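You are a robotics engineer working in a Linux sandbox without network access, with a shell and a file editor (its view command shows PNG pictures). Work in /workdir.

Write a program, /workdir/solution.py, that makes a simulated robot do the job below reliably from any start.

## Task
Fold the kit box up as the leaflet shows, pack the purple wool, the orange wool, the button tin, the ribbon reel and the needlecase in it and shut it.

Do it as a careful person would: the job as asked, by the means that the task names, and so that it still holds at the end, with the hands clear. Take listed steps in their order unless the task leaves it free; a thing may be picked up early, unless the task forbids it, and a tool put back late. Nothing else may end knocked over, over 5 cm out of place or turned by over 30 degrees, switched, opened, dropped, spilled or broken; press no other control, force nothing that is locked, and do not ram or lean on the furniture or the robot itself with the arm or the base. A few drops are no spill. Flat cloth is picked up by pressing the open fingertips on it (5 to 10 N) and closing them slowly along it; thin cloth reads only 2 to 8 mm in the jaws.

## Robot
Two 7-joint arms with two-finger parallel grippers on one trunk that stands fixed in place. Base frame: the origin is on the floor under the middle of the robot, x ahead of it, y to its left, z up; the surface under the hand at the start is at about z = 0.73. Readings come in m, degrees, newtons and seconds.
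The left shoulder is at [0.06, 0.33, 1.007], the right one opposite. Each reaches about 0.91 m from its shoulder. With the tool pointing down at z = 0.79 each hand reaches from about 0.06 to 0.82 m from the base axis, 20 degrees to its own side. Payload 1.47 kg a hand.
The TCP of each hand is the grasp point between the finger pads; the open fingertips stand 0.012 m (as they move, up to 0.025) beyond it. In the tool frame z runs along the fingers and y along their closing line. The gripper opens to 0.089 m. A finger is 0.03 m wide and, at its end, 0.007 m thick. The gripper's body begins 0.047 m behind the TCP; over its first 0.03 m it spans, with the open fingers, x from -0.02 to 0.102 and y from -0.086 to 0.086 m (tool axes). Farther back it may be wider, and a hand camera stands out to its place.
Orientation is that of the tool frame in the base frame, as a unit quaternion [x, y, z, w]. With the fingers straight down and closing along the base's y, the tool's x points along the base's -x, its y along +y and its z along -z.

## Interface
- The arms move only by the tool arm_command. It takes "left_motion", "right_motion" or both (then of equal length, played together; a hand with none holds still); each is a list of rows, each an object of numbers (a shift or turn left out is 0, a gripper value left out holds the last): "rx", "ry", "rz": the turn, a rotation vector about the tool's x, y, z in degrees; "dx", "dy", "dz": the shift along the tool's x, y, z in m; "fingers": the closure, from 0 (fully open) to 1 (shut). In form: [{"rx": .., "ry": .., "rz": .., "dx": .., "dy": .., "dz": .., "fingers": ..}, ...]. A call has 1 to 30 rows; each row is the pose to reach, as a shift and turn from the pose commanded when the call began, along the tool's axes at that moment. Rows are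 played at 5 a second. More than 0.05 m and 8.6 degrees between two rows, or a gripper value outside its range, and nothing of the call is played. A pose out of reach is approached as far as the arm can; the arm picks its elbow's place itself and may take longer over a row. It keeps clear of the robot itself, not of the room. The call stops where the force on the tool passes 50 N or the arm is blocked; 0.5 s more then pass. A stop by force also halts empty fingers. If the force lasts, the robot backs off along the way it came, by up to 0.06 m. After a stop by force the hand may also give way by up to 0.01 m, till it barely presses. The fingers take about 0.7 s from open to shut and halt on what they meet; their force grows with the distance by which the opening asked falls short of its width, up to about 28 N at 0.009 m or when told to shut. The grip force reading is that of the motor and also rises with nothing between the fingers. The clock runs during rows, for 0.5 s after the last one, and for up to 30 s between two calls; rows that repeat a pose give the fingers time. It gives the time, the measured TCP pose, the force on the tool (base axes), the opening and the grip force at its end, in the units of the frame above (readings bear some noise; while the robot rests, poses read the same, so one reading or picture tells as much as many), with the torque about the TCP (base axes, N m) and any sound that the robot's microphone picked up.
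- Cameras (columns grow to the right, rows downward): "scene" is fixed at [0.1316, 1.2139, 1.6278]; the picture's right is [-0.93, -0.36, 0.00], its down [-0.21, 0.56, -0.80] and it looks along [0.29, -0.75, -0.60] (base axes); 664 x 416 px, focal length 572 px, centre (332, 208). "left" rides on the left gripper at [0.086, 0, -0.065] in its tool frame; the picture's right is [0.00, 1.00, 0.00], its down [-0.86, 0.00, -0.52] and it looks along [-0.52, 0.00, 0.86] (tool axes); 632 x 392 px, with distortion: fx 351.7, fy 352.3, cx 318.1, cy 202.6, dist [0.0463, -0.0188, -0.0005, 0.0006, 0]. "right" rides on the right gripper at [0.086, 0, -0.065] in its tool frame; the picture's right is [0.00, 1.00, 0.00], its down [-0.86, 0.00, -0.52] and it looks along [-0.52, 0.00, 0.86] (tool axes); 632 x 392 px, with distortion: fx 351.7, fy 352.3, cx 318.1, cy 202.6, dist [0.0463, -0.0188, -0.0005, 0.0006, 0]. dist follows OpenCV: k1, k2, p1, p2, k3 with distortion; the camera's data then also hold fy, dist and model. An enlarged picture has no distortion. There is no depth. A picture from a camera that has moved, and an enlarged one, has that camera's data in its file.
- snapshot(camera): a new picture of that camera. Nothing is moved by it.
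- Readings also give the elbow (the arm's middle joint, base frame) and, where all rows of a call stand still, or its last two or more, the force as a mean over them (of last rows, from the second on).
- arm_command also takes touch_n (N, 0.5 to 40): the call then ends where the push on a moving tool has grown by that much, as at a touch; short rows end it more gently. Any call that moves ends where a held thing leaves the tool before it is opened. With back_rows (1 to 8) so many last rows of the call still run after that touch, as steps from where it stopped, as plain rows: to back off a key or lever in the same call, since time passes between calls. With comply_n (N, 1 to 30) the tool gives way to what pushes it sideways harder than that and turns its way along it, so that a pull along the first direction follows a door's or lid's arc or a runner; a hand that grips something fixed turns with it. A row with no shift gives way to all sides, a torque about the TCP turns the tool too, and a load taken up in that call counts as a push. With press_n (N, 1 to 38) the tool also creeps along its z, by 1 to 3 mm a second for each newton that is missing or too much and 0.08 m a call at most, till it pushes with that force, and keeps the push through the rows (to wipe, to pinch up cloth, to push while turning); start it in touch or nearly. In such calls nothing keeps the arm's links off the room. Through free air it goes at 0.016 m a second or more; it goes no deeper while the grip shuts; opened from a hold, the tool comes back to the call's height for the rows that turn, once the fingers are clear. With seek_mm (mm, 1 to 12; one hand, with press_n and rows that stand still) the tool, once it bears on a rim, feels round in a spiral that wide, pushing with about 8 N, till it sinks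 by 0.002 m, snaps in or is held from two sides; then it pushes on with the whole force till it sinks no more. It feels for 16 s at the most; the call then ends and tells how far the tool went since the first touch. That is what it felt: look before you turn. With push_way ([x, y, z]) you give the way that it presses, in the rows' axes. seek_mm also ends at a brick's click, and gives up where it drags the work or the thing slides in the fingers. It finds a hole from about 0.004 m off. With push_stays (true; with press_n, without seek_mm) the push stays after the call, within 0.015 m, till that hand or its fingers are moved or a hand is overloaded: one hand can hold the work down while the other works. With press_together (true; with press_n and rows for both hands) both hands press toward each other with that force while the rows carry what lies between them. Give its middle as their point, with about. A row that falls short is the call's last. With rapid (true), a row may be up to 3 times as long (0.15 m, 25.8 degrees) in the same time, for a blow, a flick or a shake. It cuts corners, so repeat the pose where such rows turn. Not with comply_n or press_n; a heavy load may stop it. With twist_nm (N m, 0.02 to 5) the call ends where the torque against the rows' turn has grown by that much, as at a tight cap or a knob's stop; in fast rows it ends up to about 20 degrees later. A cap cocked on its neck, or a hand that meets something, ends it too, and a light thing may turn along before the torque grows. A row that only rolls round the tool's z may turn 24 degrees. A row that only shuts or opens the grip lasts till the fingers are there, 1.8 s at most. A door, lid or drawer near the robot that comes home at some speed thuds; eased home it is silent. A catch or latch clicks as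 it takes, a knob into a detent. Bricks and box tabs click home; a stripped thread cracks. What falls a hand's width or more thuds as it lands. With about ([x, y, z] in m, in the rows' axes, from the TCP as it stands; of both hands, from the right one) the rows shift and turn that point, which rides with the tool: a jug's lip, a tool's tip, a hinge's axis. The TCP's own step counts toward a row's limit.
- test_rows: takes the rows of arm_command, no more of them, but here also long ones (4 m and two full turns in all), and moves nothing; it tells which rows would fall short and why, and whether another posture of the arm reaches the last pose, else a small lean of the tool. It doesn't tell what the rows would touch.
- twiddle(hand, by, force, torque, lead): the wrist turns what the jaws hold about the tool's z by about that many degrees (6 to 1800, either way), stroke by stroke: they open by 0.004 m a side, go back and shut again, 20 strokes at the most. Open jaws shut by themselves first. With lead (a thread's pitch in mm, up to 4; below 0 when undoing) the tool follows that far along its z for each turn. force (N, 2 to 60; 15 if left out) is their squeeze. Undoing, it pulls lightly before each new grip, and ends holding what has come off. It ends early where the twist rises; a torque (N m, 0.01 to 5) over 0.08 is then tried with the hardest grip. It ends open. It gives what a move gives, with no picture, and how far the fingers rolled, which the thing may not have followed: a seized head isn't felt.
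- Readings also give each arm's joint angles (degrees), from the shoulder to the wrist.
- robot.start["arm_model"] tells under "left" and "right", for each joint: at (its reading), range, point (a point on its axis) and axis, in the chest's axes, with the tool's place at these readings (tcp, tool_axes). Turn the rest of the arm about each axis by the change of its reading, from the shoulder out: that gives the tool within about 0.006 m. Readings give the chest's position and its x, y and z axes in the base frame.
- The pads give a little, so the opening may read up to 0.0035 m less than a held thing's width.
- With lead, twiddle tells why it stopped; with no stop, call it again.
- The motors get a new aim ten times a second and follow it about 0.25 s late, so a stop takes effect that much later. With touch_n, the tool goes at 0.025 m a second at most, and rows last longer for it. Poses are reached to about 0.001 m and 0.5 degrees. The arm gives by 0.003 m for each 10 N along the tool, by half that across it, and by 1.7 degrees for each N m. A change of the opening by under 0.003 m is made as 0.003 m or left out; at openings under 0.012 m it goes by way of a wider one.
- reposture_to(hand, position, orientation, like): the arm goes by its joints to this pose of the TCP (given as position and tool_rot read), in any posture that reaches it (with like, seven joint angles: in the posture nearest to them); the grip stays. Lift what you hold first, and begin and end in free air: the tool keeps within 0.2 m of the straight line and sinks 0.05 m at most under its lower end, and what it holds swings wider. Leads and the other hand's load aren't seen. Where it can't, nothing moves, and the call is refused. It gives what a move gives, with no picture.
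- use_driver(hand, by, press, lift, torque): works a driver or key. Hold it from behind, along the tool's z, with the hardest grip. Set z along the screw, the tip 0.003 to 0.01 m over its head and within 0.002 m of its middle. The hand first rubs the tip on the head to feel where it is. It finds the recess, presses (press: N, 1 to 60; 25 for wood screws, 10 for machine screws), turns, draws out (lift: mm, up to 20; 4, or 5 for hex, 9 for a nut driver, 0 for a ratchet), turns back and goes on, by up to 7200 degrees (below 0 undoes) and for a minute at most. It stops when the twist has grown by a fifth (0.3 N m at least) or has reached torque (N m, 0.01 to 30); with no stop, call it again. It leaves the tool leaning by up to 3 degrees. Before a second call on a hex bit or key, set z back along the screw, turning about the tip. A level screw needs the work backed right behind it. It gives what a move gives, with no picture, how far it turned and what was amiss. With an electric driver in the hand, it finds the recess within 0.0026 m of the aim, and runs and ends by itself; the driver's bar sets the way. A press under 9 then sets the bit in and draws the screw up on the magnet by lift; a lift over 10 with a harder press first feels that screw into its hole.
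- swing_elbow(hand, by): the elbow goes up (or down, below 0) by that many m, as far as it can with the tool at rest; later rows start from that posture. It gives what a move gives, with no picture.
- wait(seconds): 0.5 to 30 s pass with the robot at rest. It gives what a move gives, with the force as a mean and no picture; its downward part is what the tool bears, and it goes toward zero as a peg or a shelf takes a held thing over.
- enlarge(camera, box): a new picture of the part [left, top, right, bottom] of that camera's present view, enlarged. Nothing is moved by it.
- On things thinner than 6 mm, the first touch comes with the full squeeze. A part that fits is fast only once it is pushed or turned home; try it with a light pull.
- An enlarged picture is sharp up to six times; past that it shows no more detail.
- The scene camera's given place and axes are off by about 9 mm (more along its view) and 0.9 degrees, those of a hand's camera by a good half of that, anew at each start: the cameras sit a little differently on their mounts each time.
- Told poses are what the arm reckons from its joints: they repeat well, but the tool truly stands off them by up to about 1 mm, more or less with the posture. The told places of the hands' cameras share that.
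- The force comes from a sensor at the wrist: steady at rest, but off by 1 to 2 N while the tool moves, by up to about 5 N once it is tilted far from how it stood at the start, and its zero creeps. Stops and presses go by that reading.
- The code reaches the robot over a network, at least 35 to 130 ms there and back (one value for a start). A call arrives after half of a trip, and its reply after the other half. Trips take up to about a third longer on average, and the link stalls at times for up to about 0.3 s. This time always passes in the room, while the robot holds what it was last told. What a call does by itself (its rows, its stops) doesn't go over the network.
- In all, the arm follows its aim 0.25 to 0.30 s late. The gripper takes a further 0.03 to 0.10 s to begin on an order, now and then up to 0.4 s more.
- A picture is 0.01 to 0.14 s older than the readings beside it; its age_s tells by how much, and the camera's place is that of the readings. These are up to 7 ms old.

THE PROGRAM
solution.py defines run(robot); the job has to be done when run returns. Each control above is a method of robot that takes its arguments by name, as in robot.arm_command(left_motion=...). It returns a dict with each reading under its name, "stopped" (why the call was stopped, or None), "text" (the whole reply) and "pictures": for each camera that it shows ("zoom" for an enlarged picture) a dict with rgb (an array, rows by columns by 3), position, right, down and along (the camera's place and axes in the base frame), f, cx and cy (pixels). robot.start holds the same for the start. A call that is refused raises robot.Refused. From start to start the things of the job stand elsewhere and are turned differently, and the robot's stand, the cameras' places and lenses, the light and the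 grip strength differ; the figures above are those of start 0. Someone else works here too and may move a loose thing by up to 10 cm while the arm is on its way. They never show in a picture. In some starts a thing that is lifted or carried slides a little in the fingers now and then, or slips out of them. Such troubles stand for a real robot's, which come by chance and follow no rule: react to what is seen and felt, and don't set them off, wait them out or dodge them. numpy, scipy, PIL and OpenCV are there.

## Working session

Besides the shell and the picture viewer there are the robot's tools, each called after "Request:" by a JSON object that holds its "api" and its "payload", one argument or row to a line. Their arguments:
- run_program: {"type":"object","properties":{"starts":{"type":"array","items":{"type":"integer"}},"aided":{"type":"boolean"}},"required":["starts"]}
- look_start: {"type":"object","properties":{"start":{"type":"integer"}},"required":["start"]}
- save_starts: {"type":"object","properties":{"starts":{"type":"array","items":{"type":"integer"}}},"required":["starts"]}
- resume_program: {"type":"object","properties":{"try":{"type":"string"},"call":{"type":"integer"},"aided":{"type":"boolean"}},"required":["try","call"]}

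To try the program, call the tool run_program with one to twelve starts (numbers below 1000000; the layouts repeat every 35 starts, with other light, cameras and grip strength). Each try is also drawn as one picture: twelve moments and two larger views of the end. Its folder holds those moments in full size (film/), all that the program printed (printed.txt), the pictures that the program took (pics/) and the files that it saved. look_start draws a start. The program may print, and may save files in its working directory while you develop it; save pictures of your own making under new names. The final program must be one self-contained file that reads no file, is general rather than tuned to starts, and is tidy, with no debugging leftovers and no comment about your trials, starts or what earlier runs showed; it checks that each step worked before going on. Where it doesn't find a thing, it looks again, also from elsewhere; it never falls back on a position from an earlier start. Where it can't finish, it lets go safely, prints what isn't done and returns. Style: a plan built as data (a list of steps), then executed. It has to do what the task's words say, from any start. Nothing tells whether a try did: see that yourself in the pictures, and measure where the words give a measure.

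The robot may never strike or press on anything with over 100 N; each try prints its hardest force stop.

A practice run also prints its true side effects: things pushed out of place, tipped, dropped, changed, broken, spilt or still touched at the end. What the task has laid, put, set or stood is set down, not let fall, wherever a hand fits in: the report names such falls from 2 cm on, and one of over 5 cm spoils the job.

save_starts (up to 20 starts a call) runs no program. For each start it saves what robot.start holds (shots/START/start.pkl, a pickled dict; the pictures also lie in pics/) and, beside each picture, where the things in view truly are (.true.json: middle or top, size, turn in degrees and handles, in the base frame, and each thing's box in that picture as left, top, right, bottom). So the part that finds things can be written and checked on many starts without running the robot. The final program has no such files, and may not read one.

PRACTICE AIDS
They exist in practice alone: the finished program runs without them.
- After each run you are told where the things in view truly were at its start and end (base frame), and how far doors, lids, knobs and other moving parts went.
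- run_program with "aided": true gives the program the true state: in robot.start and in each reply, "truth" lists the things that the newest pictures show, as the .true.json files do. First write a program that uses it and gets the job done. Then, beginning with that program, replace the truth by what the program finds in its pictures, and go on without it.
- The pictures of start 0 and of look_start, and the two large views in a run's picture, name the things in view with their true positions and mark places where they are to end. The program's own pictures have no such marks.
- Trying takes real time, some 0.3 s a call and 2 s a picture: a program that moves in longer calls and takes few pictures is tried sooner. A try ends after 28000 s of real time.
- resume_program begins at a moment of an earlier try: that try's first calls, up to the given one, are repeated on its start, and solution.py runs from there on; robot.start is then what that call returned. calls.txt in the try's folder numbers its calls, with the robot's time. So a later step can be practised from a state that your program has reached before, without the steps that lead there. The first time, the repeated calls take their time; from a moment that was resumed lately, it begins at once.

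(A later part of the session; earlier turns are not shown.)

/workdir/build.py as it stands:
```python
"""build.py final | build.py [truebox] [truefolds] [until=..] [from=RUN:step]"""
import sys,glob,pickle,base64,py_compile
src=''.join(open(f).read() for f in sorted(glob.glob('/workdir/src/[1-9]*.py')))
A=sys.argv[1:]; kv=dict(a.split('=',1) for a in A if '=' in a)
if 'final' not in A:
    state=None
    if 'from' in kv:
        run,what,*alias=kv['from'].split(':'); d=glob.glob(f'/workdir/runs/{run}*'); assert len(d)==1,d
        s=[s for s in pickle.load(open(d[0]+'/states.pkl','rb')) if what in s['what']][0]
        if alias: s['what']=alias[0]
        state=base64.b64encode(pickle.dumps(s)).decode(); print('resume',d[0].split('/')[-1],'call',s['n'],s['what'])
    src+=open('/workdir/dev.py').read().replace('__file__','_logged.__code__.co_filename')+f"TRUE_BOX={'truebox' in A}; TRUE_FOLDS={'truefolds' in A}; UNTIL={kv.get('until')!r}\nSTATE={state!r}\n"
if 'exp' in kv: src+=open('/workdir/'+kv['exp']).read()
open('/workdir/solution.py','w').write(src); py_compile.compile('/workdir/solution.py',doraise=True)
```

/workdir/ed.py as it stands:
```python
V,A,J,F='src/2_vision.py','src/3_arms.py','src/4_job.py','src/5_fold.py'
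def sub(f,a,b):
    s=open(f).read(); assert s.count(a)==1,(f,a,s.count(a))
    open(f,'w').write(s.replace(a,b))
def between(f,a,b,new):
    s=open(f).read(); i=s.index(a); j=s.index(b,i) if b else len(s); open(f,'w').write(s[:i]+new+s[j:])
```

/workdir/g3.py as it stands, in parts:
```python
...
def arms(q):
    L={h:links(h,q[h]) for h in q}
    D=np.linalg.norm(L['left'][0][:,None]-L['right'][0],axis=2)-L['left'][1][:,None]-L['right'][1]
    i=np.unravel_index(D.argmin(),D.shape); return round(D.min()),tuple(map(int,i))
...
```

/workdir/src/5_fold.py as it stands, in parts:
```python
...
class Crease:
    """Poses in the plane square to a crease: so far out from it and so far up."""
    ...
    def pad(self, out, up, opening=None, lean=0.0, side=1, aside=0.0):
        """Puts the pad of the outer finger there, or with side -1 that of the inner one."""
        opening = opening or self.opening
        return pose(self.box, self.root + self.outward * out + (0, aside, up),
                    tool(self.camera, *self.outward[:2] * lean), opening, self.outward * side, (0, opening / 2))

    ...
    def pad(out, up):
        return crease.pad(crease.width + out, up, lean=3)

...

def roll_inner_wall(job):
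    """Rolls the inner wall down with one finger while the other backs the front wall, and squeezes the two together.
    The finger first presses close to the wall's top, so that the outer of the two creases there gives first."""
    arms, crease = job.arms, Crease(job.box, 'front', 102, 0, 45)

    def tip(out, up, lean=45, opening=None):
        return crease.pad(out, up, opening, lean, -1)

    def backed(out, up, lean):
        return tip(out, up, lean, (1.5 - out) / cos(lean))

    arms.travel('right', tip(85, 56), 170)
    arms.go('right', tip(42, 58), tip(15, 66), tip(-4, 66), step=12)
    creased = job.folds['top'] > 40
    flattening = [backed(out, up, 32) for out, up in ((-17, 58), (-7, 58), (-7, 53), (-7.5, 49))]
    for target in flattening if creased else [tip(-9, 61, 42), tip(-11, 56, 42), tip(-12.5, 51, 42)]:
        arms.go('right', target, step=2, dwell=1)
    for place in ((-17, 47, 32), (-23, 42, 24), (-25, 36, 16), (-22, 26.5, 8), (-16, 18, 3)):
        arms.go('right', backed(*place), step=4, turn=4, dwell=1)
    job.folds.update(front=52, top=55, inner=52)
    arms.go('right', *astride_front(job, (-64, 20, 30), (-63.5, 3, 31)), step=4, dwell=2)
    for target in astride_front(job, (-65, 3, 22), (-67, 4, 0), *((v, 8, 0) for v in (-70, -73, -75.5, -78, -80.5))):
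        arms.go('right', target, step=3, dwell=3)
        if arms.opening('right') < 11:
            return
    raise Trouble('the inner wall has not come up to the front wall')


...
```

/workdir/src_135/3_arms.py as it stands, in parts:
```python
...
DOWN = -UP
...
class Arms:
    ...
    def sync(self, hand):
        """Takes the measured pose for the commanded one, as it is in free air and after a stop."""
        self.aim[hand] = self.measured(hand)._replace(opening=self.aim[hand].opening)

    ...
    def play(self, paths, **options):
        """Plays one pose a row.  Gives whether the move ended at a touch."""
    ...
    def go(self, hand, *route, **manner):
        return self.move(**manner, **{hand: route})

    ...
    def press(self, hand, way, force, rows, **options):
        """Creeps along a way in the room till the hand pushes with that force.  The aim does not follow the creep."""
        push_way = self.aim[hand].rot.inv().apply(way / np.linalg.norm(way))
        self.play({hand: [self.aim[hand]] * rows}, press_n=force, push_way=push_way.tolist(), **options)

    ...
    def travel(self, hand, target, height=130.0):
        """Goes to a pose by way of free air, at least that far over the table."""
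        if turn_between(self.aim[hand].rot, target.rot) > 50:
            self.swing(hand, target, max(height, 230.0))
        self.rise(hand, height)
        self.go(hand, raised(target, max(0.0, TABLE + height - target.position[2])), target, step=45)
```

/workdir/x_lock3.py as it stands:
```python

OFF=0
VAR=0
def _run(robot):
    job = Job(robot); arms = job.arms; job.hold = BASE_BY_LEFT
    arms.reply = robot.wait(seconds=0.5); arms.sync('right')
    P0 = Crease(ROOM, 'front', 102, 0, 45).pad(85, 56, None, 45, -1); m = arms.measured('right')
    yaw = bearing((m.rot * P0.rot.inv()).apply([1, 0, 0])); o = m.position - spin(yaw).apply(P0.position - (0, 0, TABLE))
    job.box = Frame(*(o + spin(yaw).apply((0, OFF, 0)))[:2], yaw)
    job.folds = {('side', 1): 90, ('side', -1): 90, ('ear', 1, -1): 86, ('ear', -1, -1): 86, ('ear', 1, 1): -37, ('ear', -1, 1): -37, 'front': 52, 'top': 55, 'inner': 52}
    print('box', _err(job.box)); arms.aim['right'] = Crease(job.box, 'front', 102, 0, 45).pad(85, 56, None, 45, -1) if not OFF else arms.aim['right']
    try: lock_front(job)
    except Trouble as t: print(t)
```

Request:
{"api": "resume_program", "payload": {
  "try": "139_start48560",
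  "call": 211,
  "aided": true
}}

```text
start 48560: the program ran to its end; ended at 435 s after 25 calls; force stops 0; side effects: kit box is still touched; picture: runs/143_start48560/film.png
truly, at the start (base frame, m): kit box middle [0.485, 0.183, 0.731], turned -42.0 degrees; purple wool middle [0.599, -0.045, 0.739], turned 83.0 degrees; kit box inside top [0.486, 0.184, 0.733], turned -42.0 degrees; orange wool middle [0.69, -0.113, 0.739], turned -137.0 degrees; button tin middle [0.539, -0.178, 0.739], turned 55.0 degrees; ribbon reel middle [0.796, -0.06, 0.738], turned -48.0 degrees; needlecase middle [0.433, -0.138, 0.738], turned 44.0 degrees; kit box front wall middle [0.416, 0.108, 0.731], turned to -0.0 degrees (shut 90.0, open 0.0); kit box wall top middle [0.397, 0.088, 0.731], turned to -0.0 degrees (shut 90.0, open 0.0); kit box left side middle [0.395, 0.265, 0.731], turned to 0.0 degrees (shut 90.0, open 0.0); kit box left front ear middle [0.326, 0.189, 0.731], turned to -0.0 degrees (shut 90.0, open 0.0); kit box inner wall middle [0.379, 0.067, 0.731], turned to -0.0 degrees (shut 90.0, open 0.0); kit box back wall middle [0.553, 0.257, 0.731], turned to -0.0 degrees (shut 90.0, open 0.0); kit box right side middle [0.574, 0.101, 0.731], turned to 0.0 degrees (shut 90.0, open 0.0); kit box right front ear middle [0.505, 0.026, 0.731], turned to -0.0 degrees (shut 90.0, open 0.0); kit box left back ear middle [0.464, 0.339, 0.731], turned to 0.0 degrees (shut 90.0, open 0.0)
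truly, at the end (base frame, m): kit box middle [0.475, 0.166, 0.731], turned -5.0 degrees; kit box inside top [0.475, 0.168, 0.733], turned -5.0 degrees; orange wool middle [0.69, -0.113, 0.739], turned -137.0 degrees; ribbon reel middle [0.796, -0.06, 0.738], turned -48.0 degrees; needlecase middle [0.433, -0.138, 0.738], turned 44.0 degrees; kit box back wall middle [0.484, 0.267, 0.732], turned to 0.4 degrees (shut 90.0, open 0.0); kit box inner wall middle [0.468, 0.082, 0.785], turned to 78.0 degrees (shut 90.0, open 0.0); kit box wall top middle [0.466, 0.06, 0.774], turned to 31.1 degrees (shut 90.0, open 0.0); kit box right side middle [0.571, 0.158, 0.756], turned to 90.5 degrees (shut 90.0, open 0.0); kit box front wall middle [0.467, 0.075, 0.751], turned to 52.3 degrees (shut 90.0, open 0.0); kit box left side middle [0.379, 0.175, 0.756], turned to 90.5 degrees (shut 90.0, open 0.0); kit box right back ear middle [0.598, 0.25, 0.756], turned to -42.8 degrees (shut 90.0, open 0.0); kit box left front ear middle [0.402, 0.098, 0.756], turned to 87.8 degrees (shut 90.0, open 0.0); kit box right front ear middle [0.536, 0.087, 0.756], turned to 87.7 degrees (shut 90.0, open 0.0); kit box left back ear middle [0.369, 0.269, 0.756], turned to -42.8 degrees (shut 90.0, open 0.0); kit box lid middle [0.492, 0.363, 0.732], turned to -0.4 degrees (shut 90.0, open 0.0)
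truly, parts that move: kit box front wall turns from 90 (shut) to 0 (open) degrees: -0 at the start, -0 to 90.6 on the way, 52.3 at the end; kit box wall top turns from 90 (shut) to 0 (open) degrees: -0 at the start, -0 to 58.3 on the way, 31.1 at the end; kit box left side turns from 90 (shut) to 0 (open) degrees: 0 at the start, 0 to 90.6 on the way, 90.5 at the end; kit box left front ear turns from 90 (shut) to 0 (open) degrees: -0 at the start, -0 to 99.7 on the way, 87.8 at the end; kit box inner wall turns from 90 (shut) to 0 (open) degrees: -0 at the start, -0 to 133.6 on the way, 78 at the end; kit box back wall turns from 90 (shut) to 0 (open) degrees: -0 at the start, -0 to 0.6 on the way, 0.4 at the end; kit box right side turns from 90 (shut) to 0 (open) degrees: 0 at the start, 0 to 90.6 on the way, 90.5 at the end; kit box right front ear turns from 90 (shut) to 0 (open) degrees: -0 at the start, -0 to 99.7 on the way, 87.7 at the end
```

```bash
cd /workdir && sed -E 's/[a-z_]+:[0-9]+<//; s/L\([^)]*\) //' runs/143_start48560/detail.txt | cut -c1-120
```

```text
   >> box err(-1.1 0.7 0.4)
#1 395.7 travel:525 R(0 -1 -1) w45.5 s+=90 s-=90 e++=-43 e-+=-43 inn=78 e+-=88 fro=52 e--=88 KIT[475 166 1 y-5 t0] ORA[6
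#2 397.1 roll_inner_wall:1100 w45.5 top=29
#3 399.5 lock_front:1132 R(0 -1 -1) w45.5
#4 403.2 lock_front:1132 R(0 -3 -2) w21.6 fro=89 e--=90 e+-=90
#5 404.5 lock_front:1132 R(0 -2 -1) w9.9
#6 405.9 lock_front:1132 R(0 -3 3) w10.9
#7 407.8 lock_front:1132 R(-1 -3 3) w13.5 top=35 inn=94 fro=86
#8 409.0 lock_front:1132 R(0 -4 2) w23.1 top=32 inn=86
#9 410.2 lock_front:1132 R(1 -3 1) w27.6 top=34 inn=91
#10 411.3 lock_front:1132 R(-1 -3 2) w27.6 top=36 inn=97 fro=88
#11 412.5 lock_front:1132 R(0 -3 3) w23.7 top=40 inn=109
#12 414.2 lock_front:1132 w17.9 top=43 inn=121 fro=90
#13 416.6 lock_front:1132 R(1 -0 0) w31.2 inn=111 fro=87 top=39
#14 418.5 lock_front:1132 R(-0 -3 0) w23.1 inn=122 fro=90
#15 420.4 lock_front:1132 R(-2 -8 2) w12.7 inn=125 top=49
#16 422.0 lock_front:1132 R(2 -4 -6) w9.1 inn=122 top=57
#17 423.6 lock_front:1133 R(2 -1 0) w9.1
#18 425.1 lock_front:1133 R(1 2 -1) w13.5 top=53
#19 427.5 lock_front:1133 R(1 -1 -1) w0.0 inn=78 top=31 fro=52 e--=88 e+-=88
#20 428.5 lock_front:1133 R(1 -1 -0) w0.0 inn=85
#21 431.5 seat_tabs:1124 R(-8 -7 20) w0.0 inn=89 top=34 e--=99 e+-=99
#22 433.1 lock_front:1133 R(2 -2 1) w29.9 fro=55 e--=97 e+-=97
#23 434.1 lock_front:1135 R(0 -2 1) w29.9 e--=93 e+-=93 STOP row 2 (right hand): the force on the tool changed by as muc
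#24 435.3 lock_front:1138 w29.9 inn=78 top=31 fro=52 e--=88 e+-=88
   >> the tabs have not clicked home
   >> end bac=0 top=31 s+=90 fro=52 inn=78 s-=90 e++=-43 e-+=-43 e+-=88 e--=88 lid=-0
```

```bash
cd /workdir && cp src_135/5_fold.py src/5_fold.py && python3 - <<'EOF'
from ed import *
sub(F, '''def roll_inner_wall(job):
''', '''def iron_top(job):
    """Pushes the sprung front wall upright and irons its narrow top over, which sets the outer crease there alone."""
    def tips(*places):
        return [Crease(job.box, 'front', 102, 0, 0).pad(out, up, lean=lean) for out, up, lean in places]

    job.arms.travel('right', *tips((58, 34, 15)), 170)
    job.arms.go('right', *tips((37, 37, 15), (22, 44, 15), (10, 50, 12)), step=8)
    job.arms.go('right', *tips((6, 53.5, 10), (2, 53, 7), (-2, 51, 4), (-5, 47, 2)), step=2, dwell=5)
    job.arms.go('right', *tips((-5, 54, 2), (10, 62, 6), (45, 85, 15)), step=8)


def roll_inner_wall(job):
''')
sub(F, """    arms.travel('right', tip(85, 56), 170)
    arms.go('right', tip(42, 58), tip(15, 66), tip(-4, 66), step=12)
    creased = job.folds['top'] > 40
""", """    creased = job.folds['top'] > 40
    if creased:
        iron_top(job)
    arms.travel('right', tip(85, 56), 170)
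    arms.go('right', tip(42, 58), tip(15, 66), tip(-4, 66), step=12)
""")
EOF
python3 build.py exp=x_lock3.py
```

```text
(no output)
```

Request:
{"api": "resume_program", "payload": {
  "try": "139_start48560",
  "call": 211,
  "aided": true
}}

```text
start 48560: the program ran to its end; ended at 444 s after 29 calls; force stops 0; side effects: kit box is still touched; picture: runs/144_start48560/film.png
truly, at the start (base frame, m): kit box middle [0.485, 0.183, 0.731], turned -42.0 degrees; purple wool middle [0.599, -0.045, 0.739], turned 83.0 degrees; kit box inside top [0.486, 0.184, 0.733], turned -42.0 degrees; orange wool middle [0.69, -0.113, 0.739], turned -137.0 degrees; button tin middle [0.539, -0.178, 0.739], turned 55.0 degrees; ribbon reel middle [0.796, -0.06, 0.738], turned -48.0 degrees; needlecase middle [0.433, -0.138, 0.738], turned 44.0 degrees; kit box front wall middle [0.416, 0.108, 0.731], turned to -0.0 degrees (shut 90.0, open 0.0); kit box wall top middle [0.397, 0.088, 0.731], turned to -0.0 degrees (shut 90.0, open 0.0); kit box left side middle [0.395, 0.265, 0.731], turned to 0.0 degrees (shut 90.0, open 0.0); kit box left front ear middle [0.326, 0.189, 0.731], turned to -0.0 degrees (shut 90.0, open 0.0); kit box inner wall middle [0.379, 0.067, 0.731], turned to -0.0 degrees (shut 90.0, open 0.0); kit box back wall middle [0.553, 0.257, 0.731], turned to -0.0 degrees (shut 90.0, open 0.0); kit box right side middle [0.574, 0.101, 0.731], turned to 0.0 degrees (shut 90.0, open 0.0); kit box right front ear middle [0.505, 0.026, 0.731], turned to -0.0 degrees (shut 90.0, open 0.0); kit box left back ear middle [0.464, 0.339, 0.731], turned to 0.0 degrees (shut 90.0, open 0.0)
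truly, at the end (base frame, m): kit box middle [0.476, 0.167, 0.731], turned -5.0 degrees; kit box inside top [0.476, 0.168, 0.733], turned -5.0 degrees; orange wool middle [0.69, -0.113, 0.739], turned -137.0 degrees; ribbon reel middle [0.796, -0.06, 0.738], turned -48.0 degrees; needlecase middle [0.433, -0.138, 0.738], turned 44.0 degrees; kit box back wall middle [0.484, 0.268, 0.732], turned to 0.4 degrees (shut 90.0, open 0.0); kit box inner wall middle [0.469, 0.083, 0.785], turned to 78.0 degrees (shut 90.0, open 0.0); kit box wall top middle [0.467, 0.06, 0.774], turned to 31.4 degrees (shut 90.0, open 0.0); kit box right side middle [0.572, 0.159, 0.756], turned to 90.3 degrees (shut 90.0, open 0.0); kit box front wall middle [0.469, 0.075, 0.751], turned to 52.4 degrees (shut 90.0, open 0.0); kit box left side middle [0.38, 0.174, 0.756], turned to 90.3 degrees (shut 90.0, open 0.0); kit box right back ear middle [0.598, 0.251, 0.756], turned to -42.7 degrees (shut 90.0, open 0.0); kit box left front ear middle [0.403, 0.098, 0.756], turned to 87.6 degrees (shut 90.0, open 0.0); kit box right front ear middle [0.537, 0.087, 0.756], turned to 87.6 degrees (shut 90.0, open 0.0); kit box left back ear middle [0.368, 0.269, 0.756], turned to -42.7 degrees (shut 90.0, open 0.0); kit box lid middle [0.491, 0.363, 0.732], turned to -0.4 degrees (shut 90.0, open 0.0)
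truly, parts that move: kit box front wall turns from 90 (shut) to 0 (open) degrees: -0 at the start, -0 to 91.2 on the way, 52.4 at the end; kit box wall top turns from 90 (shut) to 0 (open) degrees: -0 at the start, -0 to 58.8 on the way, 31.4 at the end; kit box left side turns from 90 (shut) to 0 (open) degrees: 0 at the start, 0 to 90.4 on the way, 90.3 at the end; kit box left front ear turns from 90 (shut) to 0 (open) degrees: -0 at the start, -0 to 104.5 on the way, 87.6 at the end; kit box inner wall turns from 90 (shut) to 0 (open) degrees: -0 at the start, -0 to 126 on the way, 78 at the end; kit box back wall turns from 90 (shut) to 0 (open) degrees: -0 at the start, -0 to 0.4 on the way, 0.4 at the end; kit box right side turns from 90 (shut) to 0 (open) degrees: 0 at the start, 0 to 90.4 on the way, 90.3 at the end; kit box right front ear turns from 90 (shut) to 0 (open) degrees: -0 at the start, -0 to 104.4 on the way, 87.6 at the end
```

```bash
cd /workdir && sed -E 's/[a-z_]+:[0-9]+<//; s/L\([^)]*\) //' runs/144_start48560/detail.txt | cut -c1-120
```

```text
   >> box err(-1.1 0.7 0.4)
#1 395.7 travel:525 R(0 -1 -1) w45.5 s+=90 s-=90 e++=-43 e-+=-43 inn=78 e+-=88 fro=52 e--=88 KIT[475 166 1 y-5 t0] ORA[6
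#2 397.8 iron_top:1094 w0.0 top=29
#3 400.0 roll_inner_wall:1113 R(0 -3 -1) w0.0 fro=85 e--=89 e+-=89
#4 404.2 roll_inner_wall:1113 R(-6 -15 12) w0.0 top=44 inn=74 fro=91 e+-=104 e--=104
#5 406.8 roll_inner_wall:1113 R(0 -1 -1) w0.0 top=30 fro=52 e--=87 e+-=87
#6 407.9 travel:525 R(1 -1 -1) w0.0
#7 409.9 roll_inner_wall:1114 R(-0 -1 -1) w45.2
#8 412.3 lock_front:1144 R(0 -1 -2) w45.2
#9 415.5 lock_front:1144 R(-0 -3 -1) w22.9 fro=88 e--=90 e+-=90
#10 416.9 lock_front:1144 R(1 -3 2) w23.1 top=33 inn=86
#11 418.1 lock_front:1144 R(1 -2 1) w27.3 top=35 inn=91
#12 419.2 lock_front:1144 R(1 -4 1) w27.6 top=37 inn=98
#13 420.7 lock_front:1144 R(1 -2 -1) w24.4 top=40 inn=109 STOP row 3 (right hand): the held thing left the tool; the com
#14 421.5 roll_inner_wall:1119 R(-2 -4 2) w24.7
#15 423.1 lock_front:1144 R(2 -1 -1) w17.9 top=43 inn=120 STOP row 3 (right hand): the held thing left the tool; the com
#16 423.9 roll_inner_wall:1119 R(2 1 1) w17.7 fro=90
#17 426.2 lock_front:1144 w30.7 inn=111 fro=88 top=38
#18 427.6 lock_front:1144 R(-2 -2 0) w24.4 inn=122 fro=89 top=36
#19 429.0 lock_front:1144 R(-3 -6 1) w13.5 inn=126 top=47
#20 431.1 lock_front:1144 R(-0 -4 -6) w9.1 inn=122 top=58
#21 432.7 lock_front:1145 R(-2 -4 -0) w9.1
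#22 434.3 lock_front:1145 R(1 2 -0) w13.5 inn=123 top=50
#23 436.4 lock_front:1145 R(1 -1 -1) w0.0 inn=78 top=32 fro=52 e--=88 e+-=88
#24 437.4 lock_front:1145 R(1 -1 0) w0.0 inn=85
#25 440.4 seat_tabs:1136 R(-7 -6 20) w0.0 inn=89 top=34 e--=98 e+-=98
#26 442.2 lock_front:1145 R(2 -2 2) w29.9 e--=92 e+-=92
#27 443.2 lock_front:1147 R(1 -2 1) w29.9 STOP row 2 (right hand): the force on the tool changed by as much as 
#28 444.4 lock_front:1150 R(1 -1 -1) w29.9 inn=78 top=31 e--=88 e+-=88
   >> the tabs have not clicked home
   >> end bac=0 top=31 s+=90 fro=52 inn=78 s-=90 e++=-43 e-+=-43 e+-=88 e--=88 lid=-0
```

```bash
cd /workdir && python3 - <<'EOF'
from ed import *
sub(F, """    job.arms.go('right', *tips((37, 37, 15), (22, 44, 15), (10, 50, 12)), step=8)
    job.arms.go('right', *tips((6, 53.5, 10), (2, 53, 7), (-2, 51, 4), (-5, 47, 2)), step=2, dwell=5)
    job.arms.go('right', *tips((-5, 54, 2), (10, 62, 6), (45, 85, 15)), step=8)
""", """    job.arms.go('right', *tips((37, 36, 20), (22, 43, 28), (10, 48, 35), (4, 56, 35)), step=8)
    for target in tips((-3, 57, 35), (-7.5, 52.5, 28), (-8, 48.5, 15), (-8, 44.5, 4)):
        job.arms.go('right', target, step=2, turn=3, dwell=2)
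    job.arms.go('right', *tips((-5, 54, 4), (10, 62, 6), (45, 85, 15)), step=8)
""")
EOF
python3 build.py exp=x_lock3.py
```

```text
(no output)
```

Request:
{"api": "resume_program", "payload": {
  "try": "139_start48560",
  "call": 211,
  "aided": true
}}

```text
start 48560: the program ran to its end; ended at 447 s after 30 calls; force stops 0; side effects: kit box is still touched; picture: runs/145_start48560/film.png
truly, at the start (base frame, m): kit box middle [0.485, 0.183, 0.731], turned -42.0 degrees; purple wool middle [0.599, -0.045, 0.739], turned 83.0 degrees; kit box inside top [0.486, 0.184, 0.733], turned -42.0 degrees; orange wool middle [0.69, -0.113, 0.739], turned -137.0 degrees; button tin middle [0.539, -0.178, 0.739], turned 55.0 degrees; ribbon reel middle [0.796, -0.06, 0.738], turned -48.0 degrees; needlecase middle [0.433, -0.138, 0.738], turned 44.0 degrees; kit box front wall middle [0.416, 0.108, 0.731], turned to -0.0 degrees (shut 90.0, open 0.0); kit box wall top middle [0.397, 0.088, 0.731], turned to -0.0 degrees (shut 90.0, open 0.0); kit box left side middle [0.395, 0.265, 0.731], turned to 0.0 degrees (shut 90.0, open 0.0); kit box left front ear middle [0.326, 0.189, 0.731], turned to -0.0 degrees (shut 90.0, open 0.0); kit box inner wall middle [0.379, 0.067, 0.731], turned to -0.0 degrees (shut 90.0, open 0.0); kit box back wall middle [0.553, 0.257, 0.731], turned to -0.0 degrees (shut 90.0, open 0.0); kit box right side middle [0.574, 0.101, 0.731], turned to 0.0 degrees (shut 90.0, open 0.0); kit box right front ear middle [0.505, 0.026, 0.731], turned to -0.0 degrees (shut 90.0, open 0.0); kit box left back ear middle [0.464, 0.339, 0.731], turned to 0.0 degrees (shut 90.0, open 0.0)
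truly, at the end (base frame, m): kit box middle [0.475, 0.166, 0.731], turned -5.0 degrees; kit box inside top [0.475, 0.168, 0.733], turned -5.0 degrees; orange wool middle [0.69, -0.113, 0.739], turned -137.0 degrees; ribbon reel middle [0.796, -0.06, 0.738], turned -48.0 degrees; needlecase middle [0.433, -0.138, 0.738], turned 44.0 degrees; kit box back wall middle [0.484, 0.267, 0.732], turned to 0.4 degrees (shut 90.0, open 0.0); kit box inner wall middle [0.468, 0.082, 0.785], turned to 78.0 degrees (shut 90.0, open 0.0); kit box wall top middle [0.466, 0.06, 0.774], turned to 31.2 degrees (shut 90.0, open 0.0); kit box right side middle [0.571, 0.158, 0.756], turned to 90.3 degrees (shut 90.0, open 0.0); kit box front wall middle [0.468, 0.075, 0.751], turned to 52.4 degrees (shut 90.0, open 0.0); kit box left side middle [0.379, 0.174, 0.756], turned to 90.3 degrees (shut 90.0, open 0.0); kit box right back ear middle [0.598, 0.25, 0.756], turned to -42.7 degrees (shut 90.0, open 0.0); kit box left front ear middle [0.402, 0.098, 0.756], turned to 87.6 degrees (shut 90.0, open 0.0); kit box right front ear middle [0.536, 0.087, 0.756], turned to 87.6 degrees (shut 90.0, open 0.0); kit box left back ear middle [0.368, 0.269, 0.756], turned to -42.7 degrees (shut 90.0, open 0.0); kit box lid middle [0.492, 0.363, 0.732], turned to -0.5 degrees (shut 90.0, open 0.0)
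truly, parts that move: kit box front wall turns from 90 (shut) to 0 (open) degrees: -0 at the start, -0 to 91 on the way, 52.4 at the end; kit box wall top turns from 90 (shut) to 0 (open) degrees: -0 at the start, -0 to 58.3 on the way, 31.2 at the end; kit box left side turns from 90 (shut) to 0 (open) degrees: 0 at the start, 0 to 90.4 on the way, 90.3 at the end; kit box left front ear turns from 90 (shut) to 0 (open) degrees: -0 at the start, -0 to 99.9 on the way, 87.6 at the end; kit box inner wall turns from 90 (shut) to 0 (open) degrees: -0 at the start, -0 to 124.4 on the way, 78 at the end; kit box back wall turns from 90 (shut) to 0 (open) degrees: -0 at the start, -0 to 0.5 on the way, 0.4 at the end; kit box right side turns from 90 (shut) to 0 (open) degrees: 0 at the start, 0 to 90.4 on the way, 90.3 at the end; kit box right front ear turns from 90 (shut) to 0 (open) degrees: -0 at the start, -0 to 99.9 on the way, 87.6 at the end
```

```bash
cd /workdir && sed -E 's/[a-z_]+:[0-9]+<//; s/L\([^)]*\) //' runs/145_start48560/detail.txt | cut -c1-100
```

```text
   >> box err(-1.1 0.7 0.4)
#1 395.7 travel:525 R(0 -1 -1) w45.5 s+=90 s-=90 e++=-43 e-+=-43 inn=78 e+-=88 fro=52 e--=88 KIT[475
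#2 397.8 iron_top:1094 w0.0 top=29
#3 400.2 roll_inner_wall:1114 R(-0 -2 -0) w0.0 fro=85 e--=89 e+-=89
#4 402.0 roll_inner_wall:1114 R(1 -3 -1) w0.0 fro=90
#5 403.8 roll_inner_wall:1114 R(-4 -9 7) w0.0 top=41
#6 405.7 roll_inner_wall:1114 R(-4 -9 12) w0.0 top=48 e+-=98 e--=98
#7 407.5 roll_inner_wall:1114 R(-5 -10 17) w0.0 top=53 inn=74 e+-=100 e--=100
#8 410.4 roll_inner_wall:1114 R(1 -0 -1) w0.0 top=30 fro=52 e--=88 e+-=88
#9 411.5 travel:525 R(0 -1 -1) w0.0
#10 413.5 roll_inner_wall:1115 R(0 -1 -1) w45.2
#11 416.0 lock_front:1145 R(0 -1 -1) w45.2
#12 419.2 lock_front:1145 R(-0 -3 -1) w22.9 fro=88 e--=90 e+-=90
#13 420.6 lock_front:1145 R(1 -2 2) w22.9 top=33 inn=86
#14 421.8 lock_front:1145 R(1 -2 2) w27.6 top=35 inn=91
#15 423.0 lock_front:1145 R(0 -3 2) w27.6 top=37 inn=98
#16 424.1 lock_front:1145 R(1 -3 3) w24.4 top=40 inn=108
#17 425.3 lock_front:1145 R(1 -2 4) w17.2 top=43 inn=121 fro=90
#18 427.7 lock_front:1145 R(1 -2 1) w30.7 inn=111 fro=88 top=39
#19 429.6 lock_front:1145 R(-1 -4 2) w24.4 inn=119 fro=89
#20 431.5 lock_front:1145 R(-3 -9 4) w12.7 inn=124 top=50
#21 433.1 lock_front:1145 R(2 -4 -5) w9.1 inn=122 top=58
#22 434.7 lock_front:1146 R(-1 -3 2) w9.1
#23 436.4 lock_front:1146 R(0 2 0) w13.5 top=50
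#24 438.6 lock_front:1146 R(1 -1 -1) w0.0 inn=78 top=31 fro=52 e--=88 e+-=88
#25 439.6 lock_front:1146 R(1 -1 -1) w0.0 inn=86
#26 442.6 seat_tabs:1137 R(-7 -6 20) w0.0 inn=89 top=33 e--=98 e+-=98
#27 444.4 lock_front:1146 R(2 -2 2) w29.9 e--=93 e+-=93
#28 445.4 lock_front:1148 R(0 -1 2) w30.4 STOP row 3 (right hand): the force on the tool changed by 
#29 446.6 lock_front:1151 R(1 -1 -1) w29.9 inn=78 top=31 e--=88 e+-=88
   >> the tabs have not clicked home
   >> end bac=0 top=31 s+=90 fro=52 inn=78 s-=90 e++=-43 e-+=-43 e+-=88 e--=88 lid=-0
```

```bash
cd /workdir && python3 - <<'EOF'
from ed import *
sub(F, """    for target in tips((-3, 57, 35), (-7.5, 52.5, 28), (-8, 48.5, 15), (-8, 44.5, 4)):
        job.arms.go('right', target, step=2, turn=3, dwell=2)
""", """    job.arms.go('right', *tips((-3, 57, 35), (-7.5, 52.5, 28), (-8, 48.5, 15), (-9, 44.5, 4)), step=2, turn=3, dwell=1)
    job.arms.press('right', job.box.rot.apply((0, 0.25, -1)), 36, 16)
    job.arms.sync('right')
""")
EOF
python3 build.py exp=x_lock3.py
```

```text
(no output)
```

Request:
{"api": "resume_program", "payload": {
  "try": "139_start48560",
  "call": 211,
  "aided": true
}}

```text
start 48560: the program ran to its end; ended at 447 s after 28 calls; force stops 0; side effects: kit box is still touched; picture: runs/146_start48560/film.png
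truly, at the start (base frame, m): kit box middle [0.485, 0.183, 0.731], turned -42.0 degrees; purple wool middle [0.599, -0.045, 0.739], turned 83.0 degrees; kit box inside top [0.486, 0.184, 0.733], turned -42.0 degrees; orange wool middle [0.69, -0.113, 0.739], turned -137.0 degrees; button tin middle [0.539, -0.178, 0.739], turned 55.0 degrees; ribbon reel middle [0.796, -0.06, 0.738], turned -48.0 degrees; needlecase middle [0.433, -0.138, 0.738], turned 44.0 degrees; kit box front wall middle [0.416, 0.108, 0.731], turned to -0.0 degrees (shut 90.0, open 0.0); kit box wall top middle [0.397, 0.088, 0.731], turned to -0.0 degrees (shut 90.0, open 0.0); kit box left side middle [0.395, 0.265, 0.731], turned to 0.0 degrees (shut 90.0, open 0.0); kit box left front ear middle [0.326, 0.189, 0.731], turned to -0.0 degrees (shut 90.0, open 0.0); kit box inner wall middle [0.379, 0.067, 0.731], turned to -0.0 degrees (shut 90.0, open 0.0); kit box back wall middle [0.553, 0.257, 0.731], turned to -0.0 degrees (shut 90.0, open 0.0); kit box right side middle [0.574, 0.101, 0.731], turned to 0.0 degrees (shut 90.0, open 0.0); kit box right front ear middle [0.505, 0.026, 0.731], turned to -0.0 degrees (shut 90.0, open 0.0); kit box left back ear middle [0.464, 0.339, 0.731], turned to 0.0 degrees (shut 90.0, open 0.0)
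truly, at the end (base frame, m): kit box middle [0.476, 0.167, 0.731], turned -5.0 degrees; kit box inside top [0.476, 0.169, 0.733], turned -5.0 degrees; orange wool middle [0.69, -0.113, 0.739], turned -137.0 degrees; ribbon reel middle [0.796, -0.06, 0.738], turned -48.0 degrees; needlecase middle [0.433, -0.138, 0.738], turned 44.0 degrees; kit box back wall middle [0.484, 0.268, 0.732], turned to 0.3 degrees (shut 90.0, open 0.0); kit box inner wall middle [0.469, 0.084, 0.782], turned to 78.0 degrees (shut 90.0, open 0.0); kit box wall top middle [0.467, 0.061, 0.774], turned to 37.8 degrees (shut 90.0, open 0.0); kit box right side middle [0.572, 0.159, 0.756], turned to 90.9 degrees (shut 90.0, open 0.0); kit box front wall middle [0.468, 0.076, 0.751], turned to 52.6 degrees (shut 90.0, open 0.0); kit box left side middle [0.38, 0.175, 0.756], turned to 90.9 degrees (shut 90.0, open 0.0); kit box right back ear middle [0.598, 0.251, 0.756], turned to -42.7 degrees (shut 90.0, open 0.0); kit box left front ear middle [0.403, 0.098, 0.756], turned to 88.1 degrees (shut 90.0, open 0.0); kit box right front ear middle [0.537, 0.088, 0.756], turned to 88.1 degrees (shut 90.0, open 0.0); kit box left back ear middle [0.369, 0.269, 0.756], turned to -42.7 degrees (shut 90.0, open 0.0); kit box lid middle [0.492, 0.363, 0.732], turned to -0.3 degrees (shut 90.0, open 0.0)
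truly, parts that move: kit box front wall turns from 90 (shut) to 0 (open) degrees: -0 at the start, -0 to 91.1 on the way, 52.6 at the end; kit box wall top turns from 90 (shut) to 0 (open) degrees: -0 at the start, -0 to 71.1 on the way, 37.8 at the end; kit box left side turns from 90 (shut) to 0 (open) degrees: 0 at the start, 0 to 90.9 on the way, 90.9 at the end; kit box left front ear turns from 90 (shut) to 0 (open) degrees: -0 at the start, -0 to 101.7 on the way, 88.1 at the end; kit box inner wall turns from 90 (shut) to 0 (open) degrees: -0 at the start, -0 to 121.6 on the way, 78 at the end; kit box back wall turns from 90 (shut) to 0 (open) degrees: -0 at the start, -0 to 0.3 on the way, 0.3 at the end; kit box right side turns from 90 (shut) to 0 (open) degrees: 0 at the start, 0 to 90.9 on the way, 90.9 at the end; kit box right front ear turns from 90 (shut) to 0 (open) degrees: -0 at the start, -0 to 101.7 on the way, 88.1 at the end
```

```bash
cd /workdir && sed -E 's/[a-z_]+:[0-9]+<//; s/L\([^)]*\) //' runs/146_start48560/detail.txt | cut -c1-100
```

```text
   >> box err(-1.1 0.7 0.4)
#1 395.7 travel:525 R(0 -1 -1) w45.5 s+=90 s-=90 e++=-43 e-+=-43 inn=78 e+-=88 fro=52 e--=88 KIT[475
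#2 397.8 iron_top:1094 w0.0 top=29
#3 400.2 roll_inner_wall:1115 R(-0 -2 -0) w0.0 fro=85 e--=89 e+-=89
#4 404.4 roll_inner_wall:1115 R(-7 -13 19) w0.0 top=54 inn=72 fro=91 e+-=100 e--=100
#5 408.1 iron_top:1097 R(-12 -19 32) w0.0 top=71 inn=46 e+-=102 e--=102
#6 410.7 roll_inner_wall:1115 R(0 -1 -1) w0.0 top=38 inn=70 fro=53 e--=88 e+-=88
#7 411.9 travel:525 R(1 -1 -1) w0.0
#8 413.9 roll_inner_wall:1116 R(0 -1 -1) w45.2
#9 416.2 lock_front:1146 R(1 -1 -1) w45.2
#10 420.0 lock_front:1146 R(0 -3 -2) w21.6 fro=87
#11 421.4 lock_front:1146 R(0 -2 2) w22.1 top=41 inn=82
#12 422.5 lock_front:1146 R(1 -3 2) w27.6 inn=86
#13 423.7 lock_front:1146 R(0 -3 2) w27.6 top=44 inn=91
#14 425.4 lock_front:1146 R(1 -1 1) w25.2 inn=104
#15 426.7 lock_front:1146 R(2 -0 -1) w17.2 top=52 inn=114 fro=89 e--=90 e+-=90 STOP row 3 (right han
#16 427.5 roll_inner_wall:1121 R(-1 -2 2) w17.2
#17 429.9 lock_front:1146 w30.7 inn=104 fro=87 top=47
#18 431.8 lock_front:1146 R(-1 -4 1) w22.9 inn=113 fro=89 top=49
#19 433.2 lock_front:1146 R(-2 -9 3) w9.1 inn=122 top=58
#20 434.9 lock_front:1147 R(2 0 1) w9.1
#21 436.5 lock_front:1147 R(1 2 -0) w13.5 inn=118
#22 438.7 lock_front:1147 R(1 -1 -1) w0.0 inn=78 top=38 fro=53
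#23 439.7 lock_front:1147 w0.0
#24 442.7 seat_tabs:1138 R(-7 -6 20) w0.0 inn=83 top=39 e--=97 e+-=97
#25 444.5 lock_front:1147 R(2 -2 1) w29.9 fro=55 e--=93 e+-=93
#26 445.6 lock_front:1149 R(0 -2 1) w29.9 STOP row 3 (right hand): the force on the tool changed by 
#27 446.7 lock_front:1152 R(1 -1 -1) w29.9 inn=78 fro=53 e--=88 e+-=88
   >> the tabs have not clicked home
   >> end bac=0 top=38 s+=91 fro=53 inn=78 s-=91 e++=-43 e-+=-43 e+-=88 e--=88 lid=-0
```

```bash
cd /workdir && python3 - <<'EOF'
from ed import *
sub(F, """    job.arms.go('right', *tips((-3, 57, 35), (-7.5, 52.5, 28), (-8, 48.5, 15), (-9, 44.5, 4)), step=2, turn=3, dwell=1)
    job.arms.press('right', job.box.rot.apply((0, 0.25, -1)), 36, 16)
""", """    job.arms.go('right', *tips((-3, 57, 35), (-6, 54, 22), (-6, 51, 0)), step=2, turn=4, dwell=1)
    job.arms.press('right', DOWN, 35, 20, comply_n=3)
""")
EOF
python3 build.py exp=x_lock3.py
```

```text
(no output)
```

Request:
{"api": "resume_program", "payload": {
  "try": "139_start48560",
  "call": 211,
  "aided": true
}}

```text
start 48560: the program ran to its end; ended at 445 s after 27 calls; force stops 0; side effects: kit box is still touched; picture: runs/147_start48560/film.png
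truly, at the start (base frame, m): kit box middle [0.485, 0.183, 0.731], turned -42.0 degrees; purple wool middle [0.599, -0.045, 0.739], turned 83.0 degrees; kit box inside top [0.486, 0.184, 0.733], turned -42.0 degrees; orange wool middle [0.69, -0.113, 0.739], turned -137.0 degrees; button tin middle [0.539, -0.178, 0.739], turned 55.0 degrees; ribbon reel middle [0.796, -0.06, 0.738], turned -48.0 degrees; needlecase middle [0.433, -0.138, 0.738], turned 44.0 degrees; kit box front wall middle [0.416, 0.108, 0.731], turned to -0.0 degrees (shut 90.0, open 0.0); kit box wall top middle [0.397, 0.088, 0.731], turned to -0.0 degrees (shut 90.0, open 0.0); kit box left side middle [0.395, 0.265, 0.731], turned to 0.0 degrees (shut 90.0, open 0.0); kit box left front ear middle [0.326, 0.189, 0.731], turned to -0.0 degrees (shut 90.0, open 0.0); kit box inner wall middle [0.379, 0.067, 0.731], turned to -0.0 degrees (shut 90.0, open 0.0); kit box back wall middle [0.553, 0.257, 0.731], turned to -0.0 degrees (shut 90.0, open 0.0); kit box right side middle [0.574, 0.101, 0.731], turned to 0.0 degrees (shut 90.0, open 0.0); kit box right front ear middle [0.505, 0.026, 0.731], turned to -0.0 degrees (shut 90.0, open 0.0); kit box left back ear middle [0.464, 0.339, 0.731], turned to 0.0 degrees (shut 90.0, open 0.0)
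truly, at the end (base frame, m): kit box middle [0.475, 0.166, 0.731], turned -5.0 degrees; kit box inside top [0.476, 0.168, 0.733], turned -5.0 degrees; orange wool middle [0.69, -0.113, 0.739], turned -137.0 degrees; ribbon reel middle [0.796, -0.06, 0.738], turned -48.0 degrees; needlecase middle [0.433, -0.138, 0.738], turned 44.0 degrees; kit box back wall middle [0.484, 0.267, 0.732], turned to 0.3 degrees (shut 90.0, open 0.0); kit box inner wall middle [0.469, 0.085, 0.779], turned to 76.0 degrees (shut 90.0, open 0.0); kit box wall top middle [0.467, 0.061, 0.774], turned to 45.8 degrees (shut 90.0, open 0.0); kit box right side middle [0.572, 0.159, 0.756], turned to 90.3 degrees (shut 90.0, open 0.0); kit box front wall middle [0.468, 0.075, 0.751], turned to 52.2 degrees (shut 90.0, open 0.0); kit box left side middle [0.379, 0.174, 0.756], turned to 90.3 degrees (shut 90.0, open 0.0); kit box right back ear middle [0.598, 0.25, 0.756], turned to -42.7 degrees (shut 90.0, open 0.0); kit box left front ear middle [0.402, 0.098, 0.756], turned to 87.6 degrees (shut 90.0, open 0.0); kit box right front ear middle [0.536, 0.087, 0.756], turned to 87.6 degrees (shut 90.0, open 0.0); kit box left back ear middle [0.369, 0.269, 0.756], turned to -42.7 degrees (shut 90.0, open 0.0); kit box lid middle [0.492, 0.363, 0.732], turned to -0.3 degrees (shut 90.0, open 0.0)
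truly, parts that move: kit box front wall turns from 90 (shut) to 0 (open) degrees: -0 at the start, -0 to 90.6 on the way, 52.2 at the end; kit box wall top turns from 90 (shut) to 0 (open) degrees: -0 at the start, -0 to 90.3 on the way, 45.8 at the end; kit box left side turns from 90 (shut) to 0 (open) degrees: 0 at the start, 0 to 90.4 on the way, 90.3 at the end; kit box left front ear turns from 90 (shut) to 0 (open) degrees: -0 at the start, -0 to 98.7 on the way, 87.6 at the end; kit box inner wall turns from 90 (shut) to 0 (open) degrees: -0 at the start, -0 to 114.1 on the way, 76 at the end; kit box back wall turns from 90 (shut) to 0 (open) degrees: -0 at the start, -0 to 0.3 on the way, 0.3 at the end; kit box right side turns from 90 (shut) to 0 (open) degrees: 0 at the start, 0 to 90.4 on the way, 90.3 at the end; kit box right front ear turns from 90 (shut) to 0 (open) degrees: -0 at the start, -0 to 98.8 on the way, 87.6 at the end
```

```bash
cd /workdir && sed -E 's/[a-z_]+:[0-9]+<//; s/L\([^)]*\) //' runs/147_start48560/detail.txt | cut -c1-100
```

```text
   >> box err(-1.1 0.7 0.4)
#1 395.7 travel:525 R(0 -1 -1) w45.5 s+=90 s-=90 e++=-43 e-+=-43 inn=78 e+-=88 fro=52 e--=88 KIT[475
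#2 397.8 iron_top:1094 w0.0 top=29
#3 400.2 roll_inner_wall:1115 R(-0 -2 -0) w0.0 fro=83 e--=89 e+-=89
#4 403.8 roll_inner_wall:1115 R(-2 -8 8) w0.0 top=45 fro=91
#5 408.3 iron_top:1097 R(-2 -3 32) w0.0 top=90 inn=72 fro=89
#6 410.9 roll_inner_wall:1115 R(0 -1 -1) w0.0 top=49 inn=62 fro=52 e--=88 e+-=88
#7 412.1 travel:525 R(0 -1 -1) w0.0
#8 414.1 roll_inner_wall:1116 R(-0 -1 -1) w45.2
#9 416.4 lock_front:1146 R(1 -1 -1) w45.2
#10 419.6 lock_front:1146 R(-0 -3 -2) w22.4 fro=88 e+-=90 e--=90
#11 421.0 lock_front:1146 R(1 -3 1) w22.9 inn=72
#12 422.4 lock_front:1146 R(-0 -4 1) w28.1 inn=77 fro=86
#13 423.5 lock_front:1146 R(0 -4 1) w28.1 top=54 inn=81
#14 424.7 lock_front:1146 R(-0 -4 2) w23.7 top=60 inn=92 fro=88
#15 425.9 lock_front:1146 R(1 -4 3) w17.2 top=65 inn=102
#16 428.3 lock_front:1146 R(1 -2 1) w31.2 inn=94 top=58
#17 430.2 lock_front:1146 R(-0 -6 2) w23.9 inn=102
#18 431.6 lock_front:1146 R(-3 -11 3) w9.1 inn=114 fro=90 top=66
#19 433.4 lock_front:1147 R(2 -1 1) w9.1
#20 435.0 lock_front:1147 R(1 2 1) w13.5 inn=110
#21 437.2 lock_front:1147 R(1 -1 -1) w0.0 inn=75 top=46 fro=52 e--=88 e+-=88
#22 438.1 lock_front:1147 R(1 -1 -1) w0.0
#23 441.1 seat_tabs:1138 R(-7 -6 20) w0.0 fro=54 e+-=99 e--=99
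#24 442.7 lock_front:1147 R(2 -2 1) w29.9 e--=94 e+-=95
#25 443.8 lock_front:1149 R(0 -2 1) w29.9 STOP row 2 (right hand): the force on the tool changed by 
#26 444.9 lock_front:1152 R(1 -1 -1) w29.9 fro=52 e--=88 e+-=88
   >> the tabs have not clicked home
   >> end bac=0 top=46 s+=90 fro=52 inn=76 s-=90 e++=-43 e-+=-43 e+-=88 e--=88 lid=-0
```

```bash
cd /workdir && python3 - <<'EOF'
from ed import *
sub(F, """    job.arms.press('right', DOWN, 35, 20, comply_n=3)
    job.arms.sync('right')
    job.arms.go('right', *tips((-5, 54, 4), (10, 62, 6), (45, 85, 15)), step=8)
""", """    job.arms.press('right', DOWN, 35, 16, comply_n=3)
    job.arms.play({'right': tips(*((min(out, 10), 51, 0) for out in range(-5, 16)))}, press_n=35)
    job.arms.sync('right')
    job.arms.go('right', *tips((12, 55, 0), (22, 64, 6), (45, 85, 15)), step=8)
""")
EOF
python3 build.py exp=x_lock3.py
```

```text
(no output)
```

Request:
{"api": "resume_program", "payload": {
  "try": "139_start48560",
  "call": 211,
  "aided": true
}}

```text
start 48560: the program ran to its end; ended at 451 s after 29 calls; force stops 0; side effects: kit box is still touched; picture: runs/148_start48560/film.png
truly, at the start (base frame, m): kit box middle [0.485, 0.183, 0.731], turned -42.0 degrees; purple wool middle [0.599, -0.045, 0.739], turned 83.0 degrees; kit box inside top [0.486, 0.184, 0.733], turned -42.0 degrees; orange wool middle [0.69, -0.113, 0.739], turned -137.0 degrees; button tin middle [0.539, -0.178, 0.739], turned 55.0 degrees; ribbon reel middle [0.796, -0.06, 0.738], turned -48.0 degrees; needlecase middle [0.433, -0.138, 0.738], turned 44.0 degrees; kit box front wall middle [0.416, 0.108, 0.731], turned to -0.0 degrees (shut 90.0, open 0.0); kit box wall top middle [0.397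, 0.088, 0.731], turned to -0.0 degrees (shut 90.0, open 0.0); kit box left side middle [0.395, 0.265, 0.731], turned to 0.0 degrees (shut 90.0, open 0.0); kit box left front ear middle [0.326, 0.189, 0.731], turned to -0.0 degrees (shut 90.0, open 0.0); kit box inner wall middle [0.379, 0.067, 0.731], turned to -0.0 degrees (shut 90.0, open 0.0); kit box back wall middle [0.553, 0.257, 0.731], turned to -0.0 degrees (shut 90.0, open 0.0); kit box right side middle [0.574, 0.101, 0.731], turned to 0.0 degrees (shut 90.0, open 0.0); kit box right front ear middle [0.505, 0.026, 0.731], turned to -0.0 degrees (shut 90.0, open 0.0); kit box left back ear middle [0.464, 0.339, 0.731], turned to 0.0 degrees (shut 90.0, open 0.0)
truly, at the end (base frame, m): kit box middle [0.475, 0.166, 0.731], turned -5.0 degrees; kit box inside top [0.476, 0.168, 0.733], turned -5.0 degrees; orange wool middle [0.69, -0.113, 0.739], turned -137.0 degrees; ribbon reel middle [0.796, -0.06, 0.738], turned -48.0 degrees; needlecase middle [0.433, -0.138, 0.738], turned 44.0 degrees; kit box back wall middle [0.484, 0.267, 0.731], turned to 0.2 degrees (shut 90.0, open 0.0); kit box wall top middle [0.469, 0.093, 0.78], turned to 91.6 degrees (shut 90.0, open 0.0); kit box front wall middle [0.469, 0.09, 0.756], turned to 89.4 degrees (shut 90.0, open 0.0); kit box inner wall middle [0.47, 0.097, 0.756], turned to 87.5 degrees (shut 90.0, open 0.0); kit box right side middle [0.572, 0.158, 0.756], turned to 90.2 degrees (shut 90.0, open 0.0); kit box left front ear middle [0.402, 0.099, 0.756], turned to 89.6 degrees (shut 90.0, open 0.0); kit box left side middle [0.379, 0.174, 0.756], turned to 90.3 degrees (shut 90.0, open 0.0); kit box right front ear middle [0.536, 0.088, 0.756], turned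 to 89.6 degrees (shut 90.0, open 0.0); kit box right back ear middle [0.598, 0.25, 0.756], turned to -42.7 degrees (shut 90.0, open 0.0); kit box left back ear middle [0.369, 0.269, 0.756], turned to -42.7 degrees (shut 90.0, open 0.0); kit box lid middle [0.492, 0.363, 0.732], turned to -0.2 degrees (shut 90.0, open 0.0)
truly, parts that move: kit box front wall turns from 90 (shut) to 0 (open) degrees: -0 at the start, -0 to 90.6 on the way, 89.4 at the end; kit box wall top turns from 90 (shut) to 0 (open) degrees: -0 at the start, -0 to 104 on the way, 91.6 at the end; kit box left side turns from 90 (shut) to 0 (open) degrees: 0 at the start, 0 to 90.4 on the way, 90.3 at the end; kit box left front ear turns from 90 (shut) to 0 (open) degrees: -0 at the start, -0 to 90.3 on the way, 89.6 at the end; kit box inner wall turns from 90 (shut) to 0 (open) degrees: -0 at the start, -0.3 to 107 on the way, 87.5 at the end; kit box back wall turns from 90 (shut) to 0 (open) degrees: -0 at the start, -0 to 0.2 on the way, 0.2 at the end; kit box right side turns from 90 (shut) to 0 (open) degrees: 0 at the start, 0 to 90.4 on the way, 90.2 at the end; kit box right front ear turns from 90 (shut) to 0 (open) degrees: -0 at the start, -0 to 90.3 on the way, 89.6 at the end
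```

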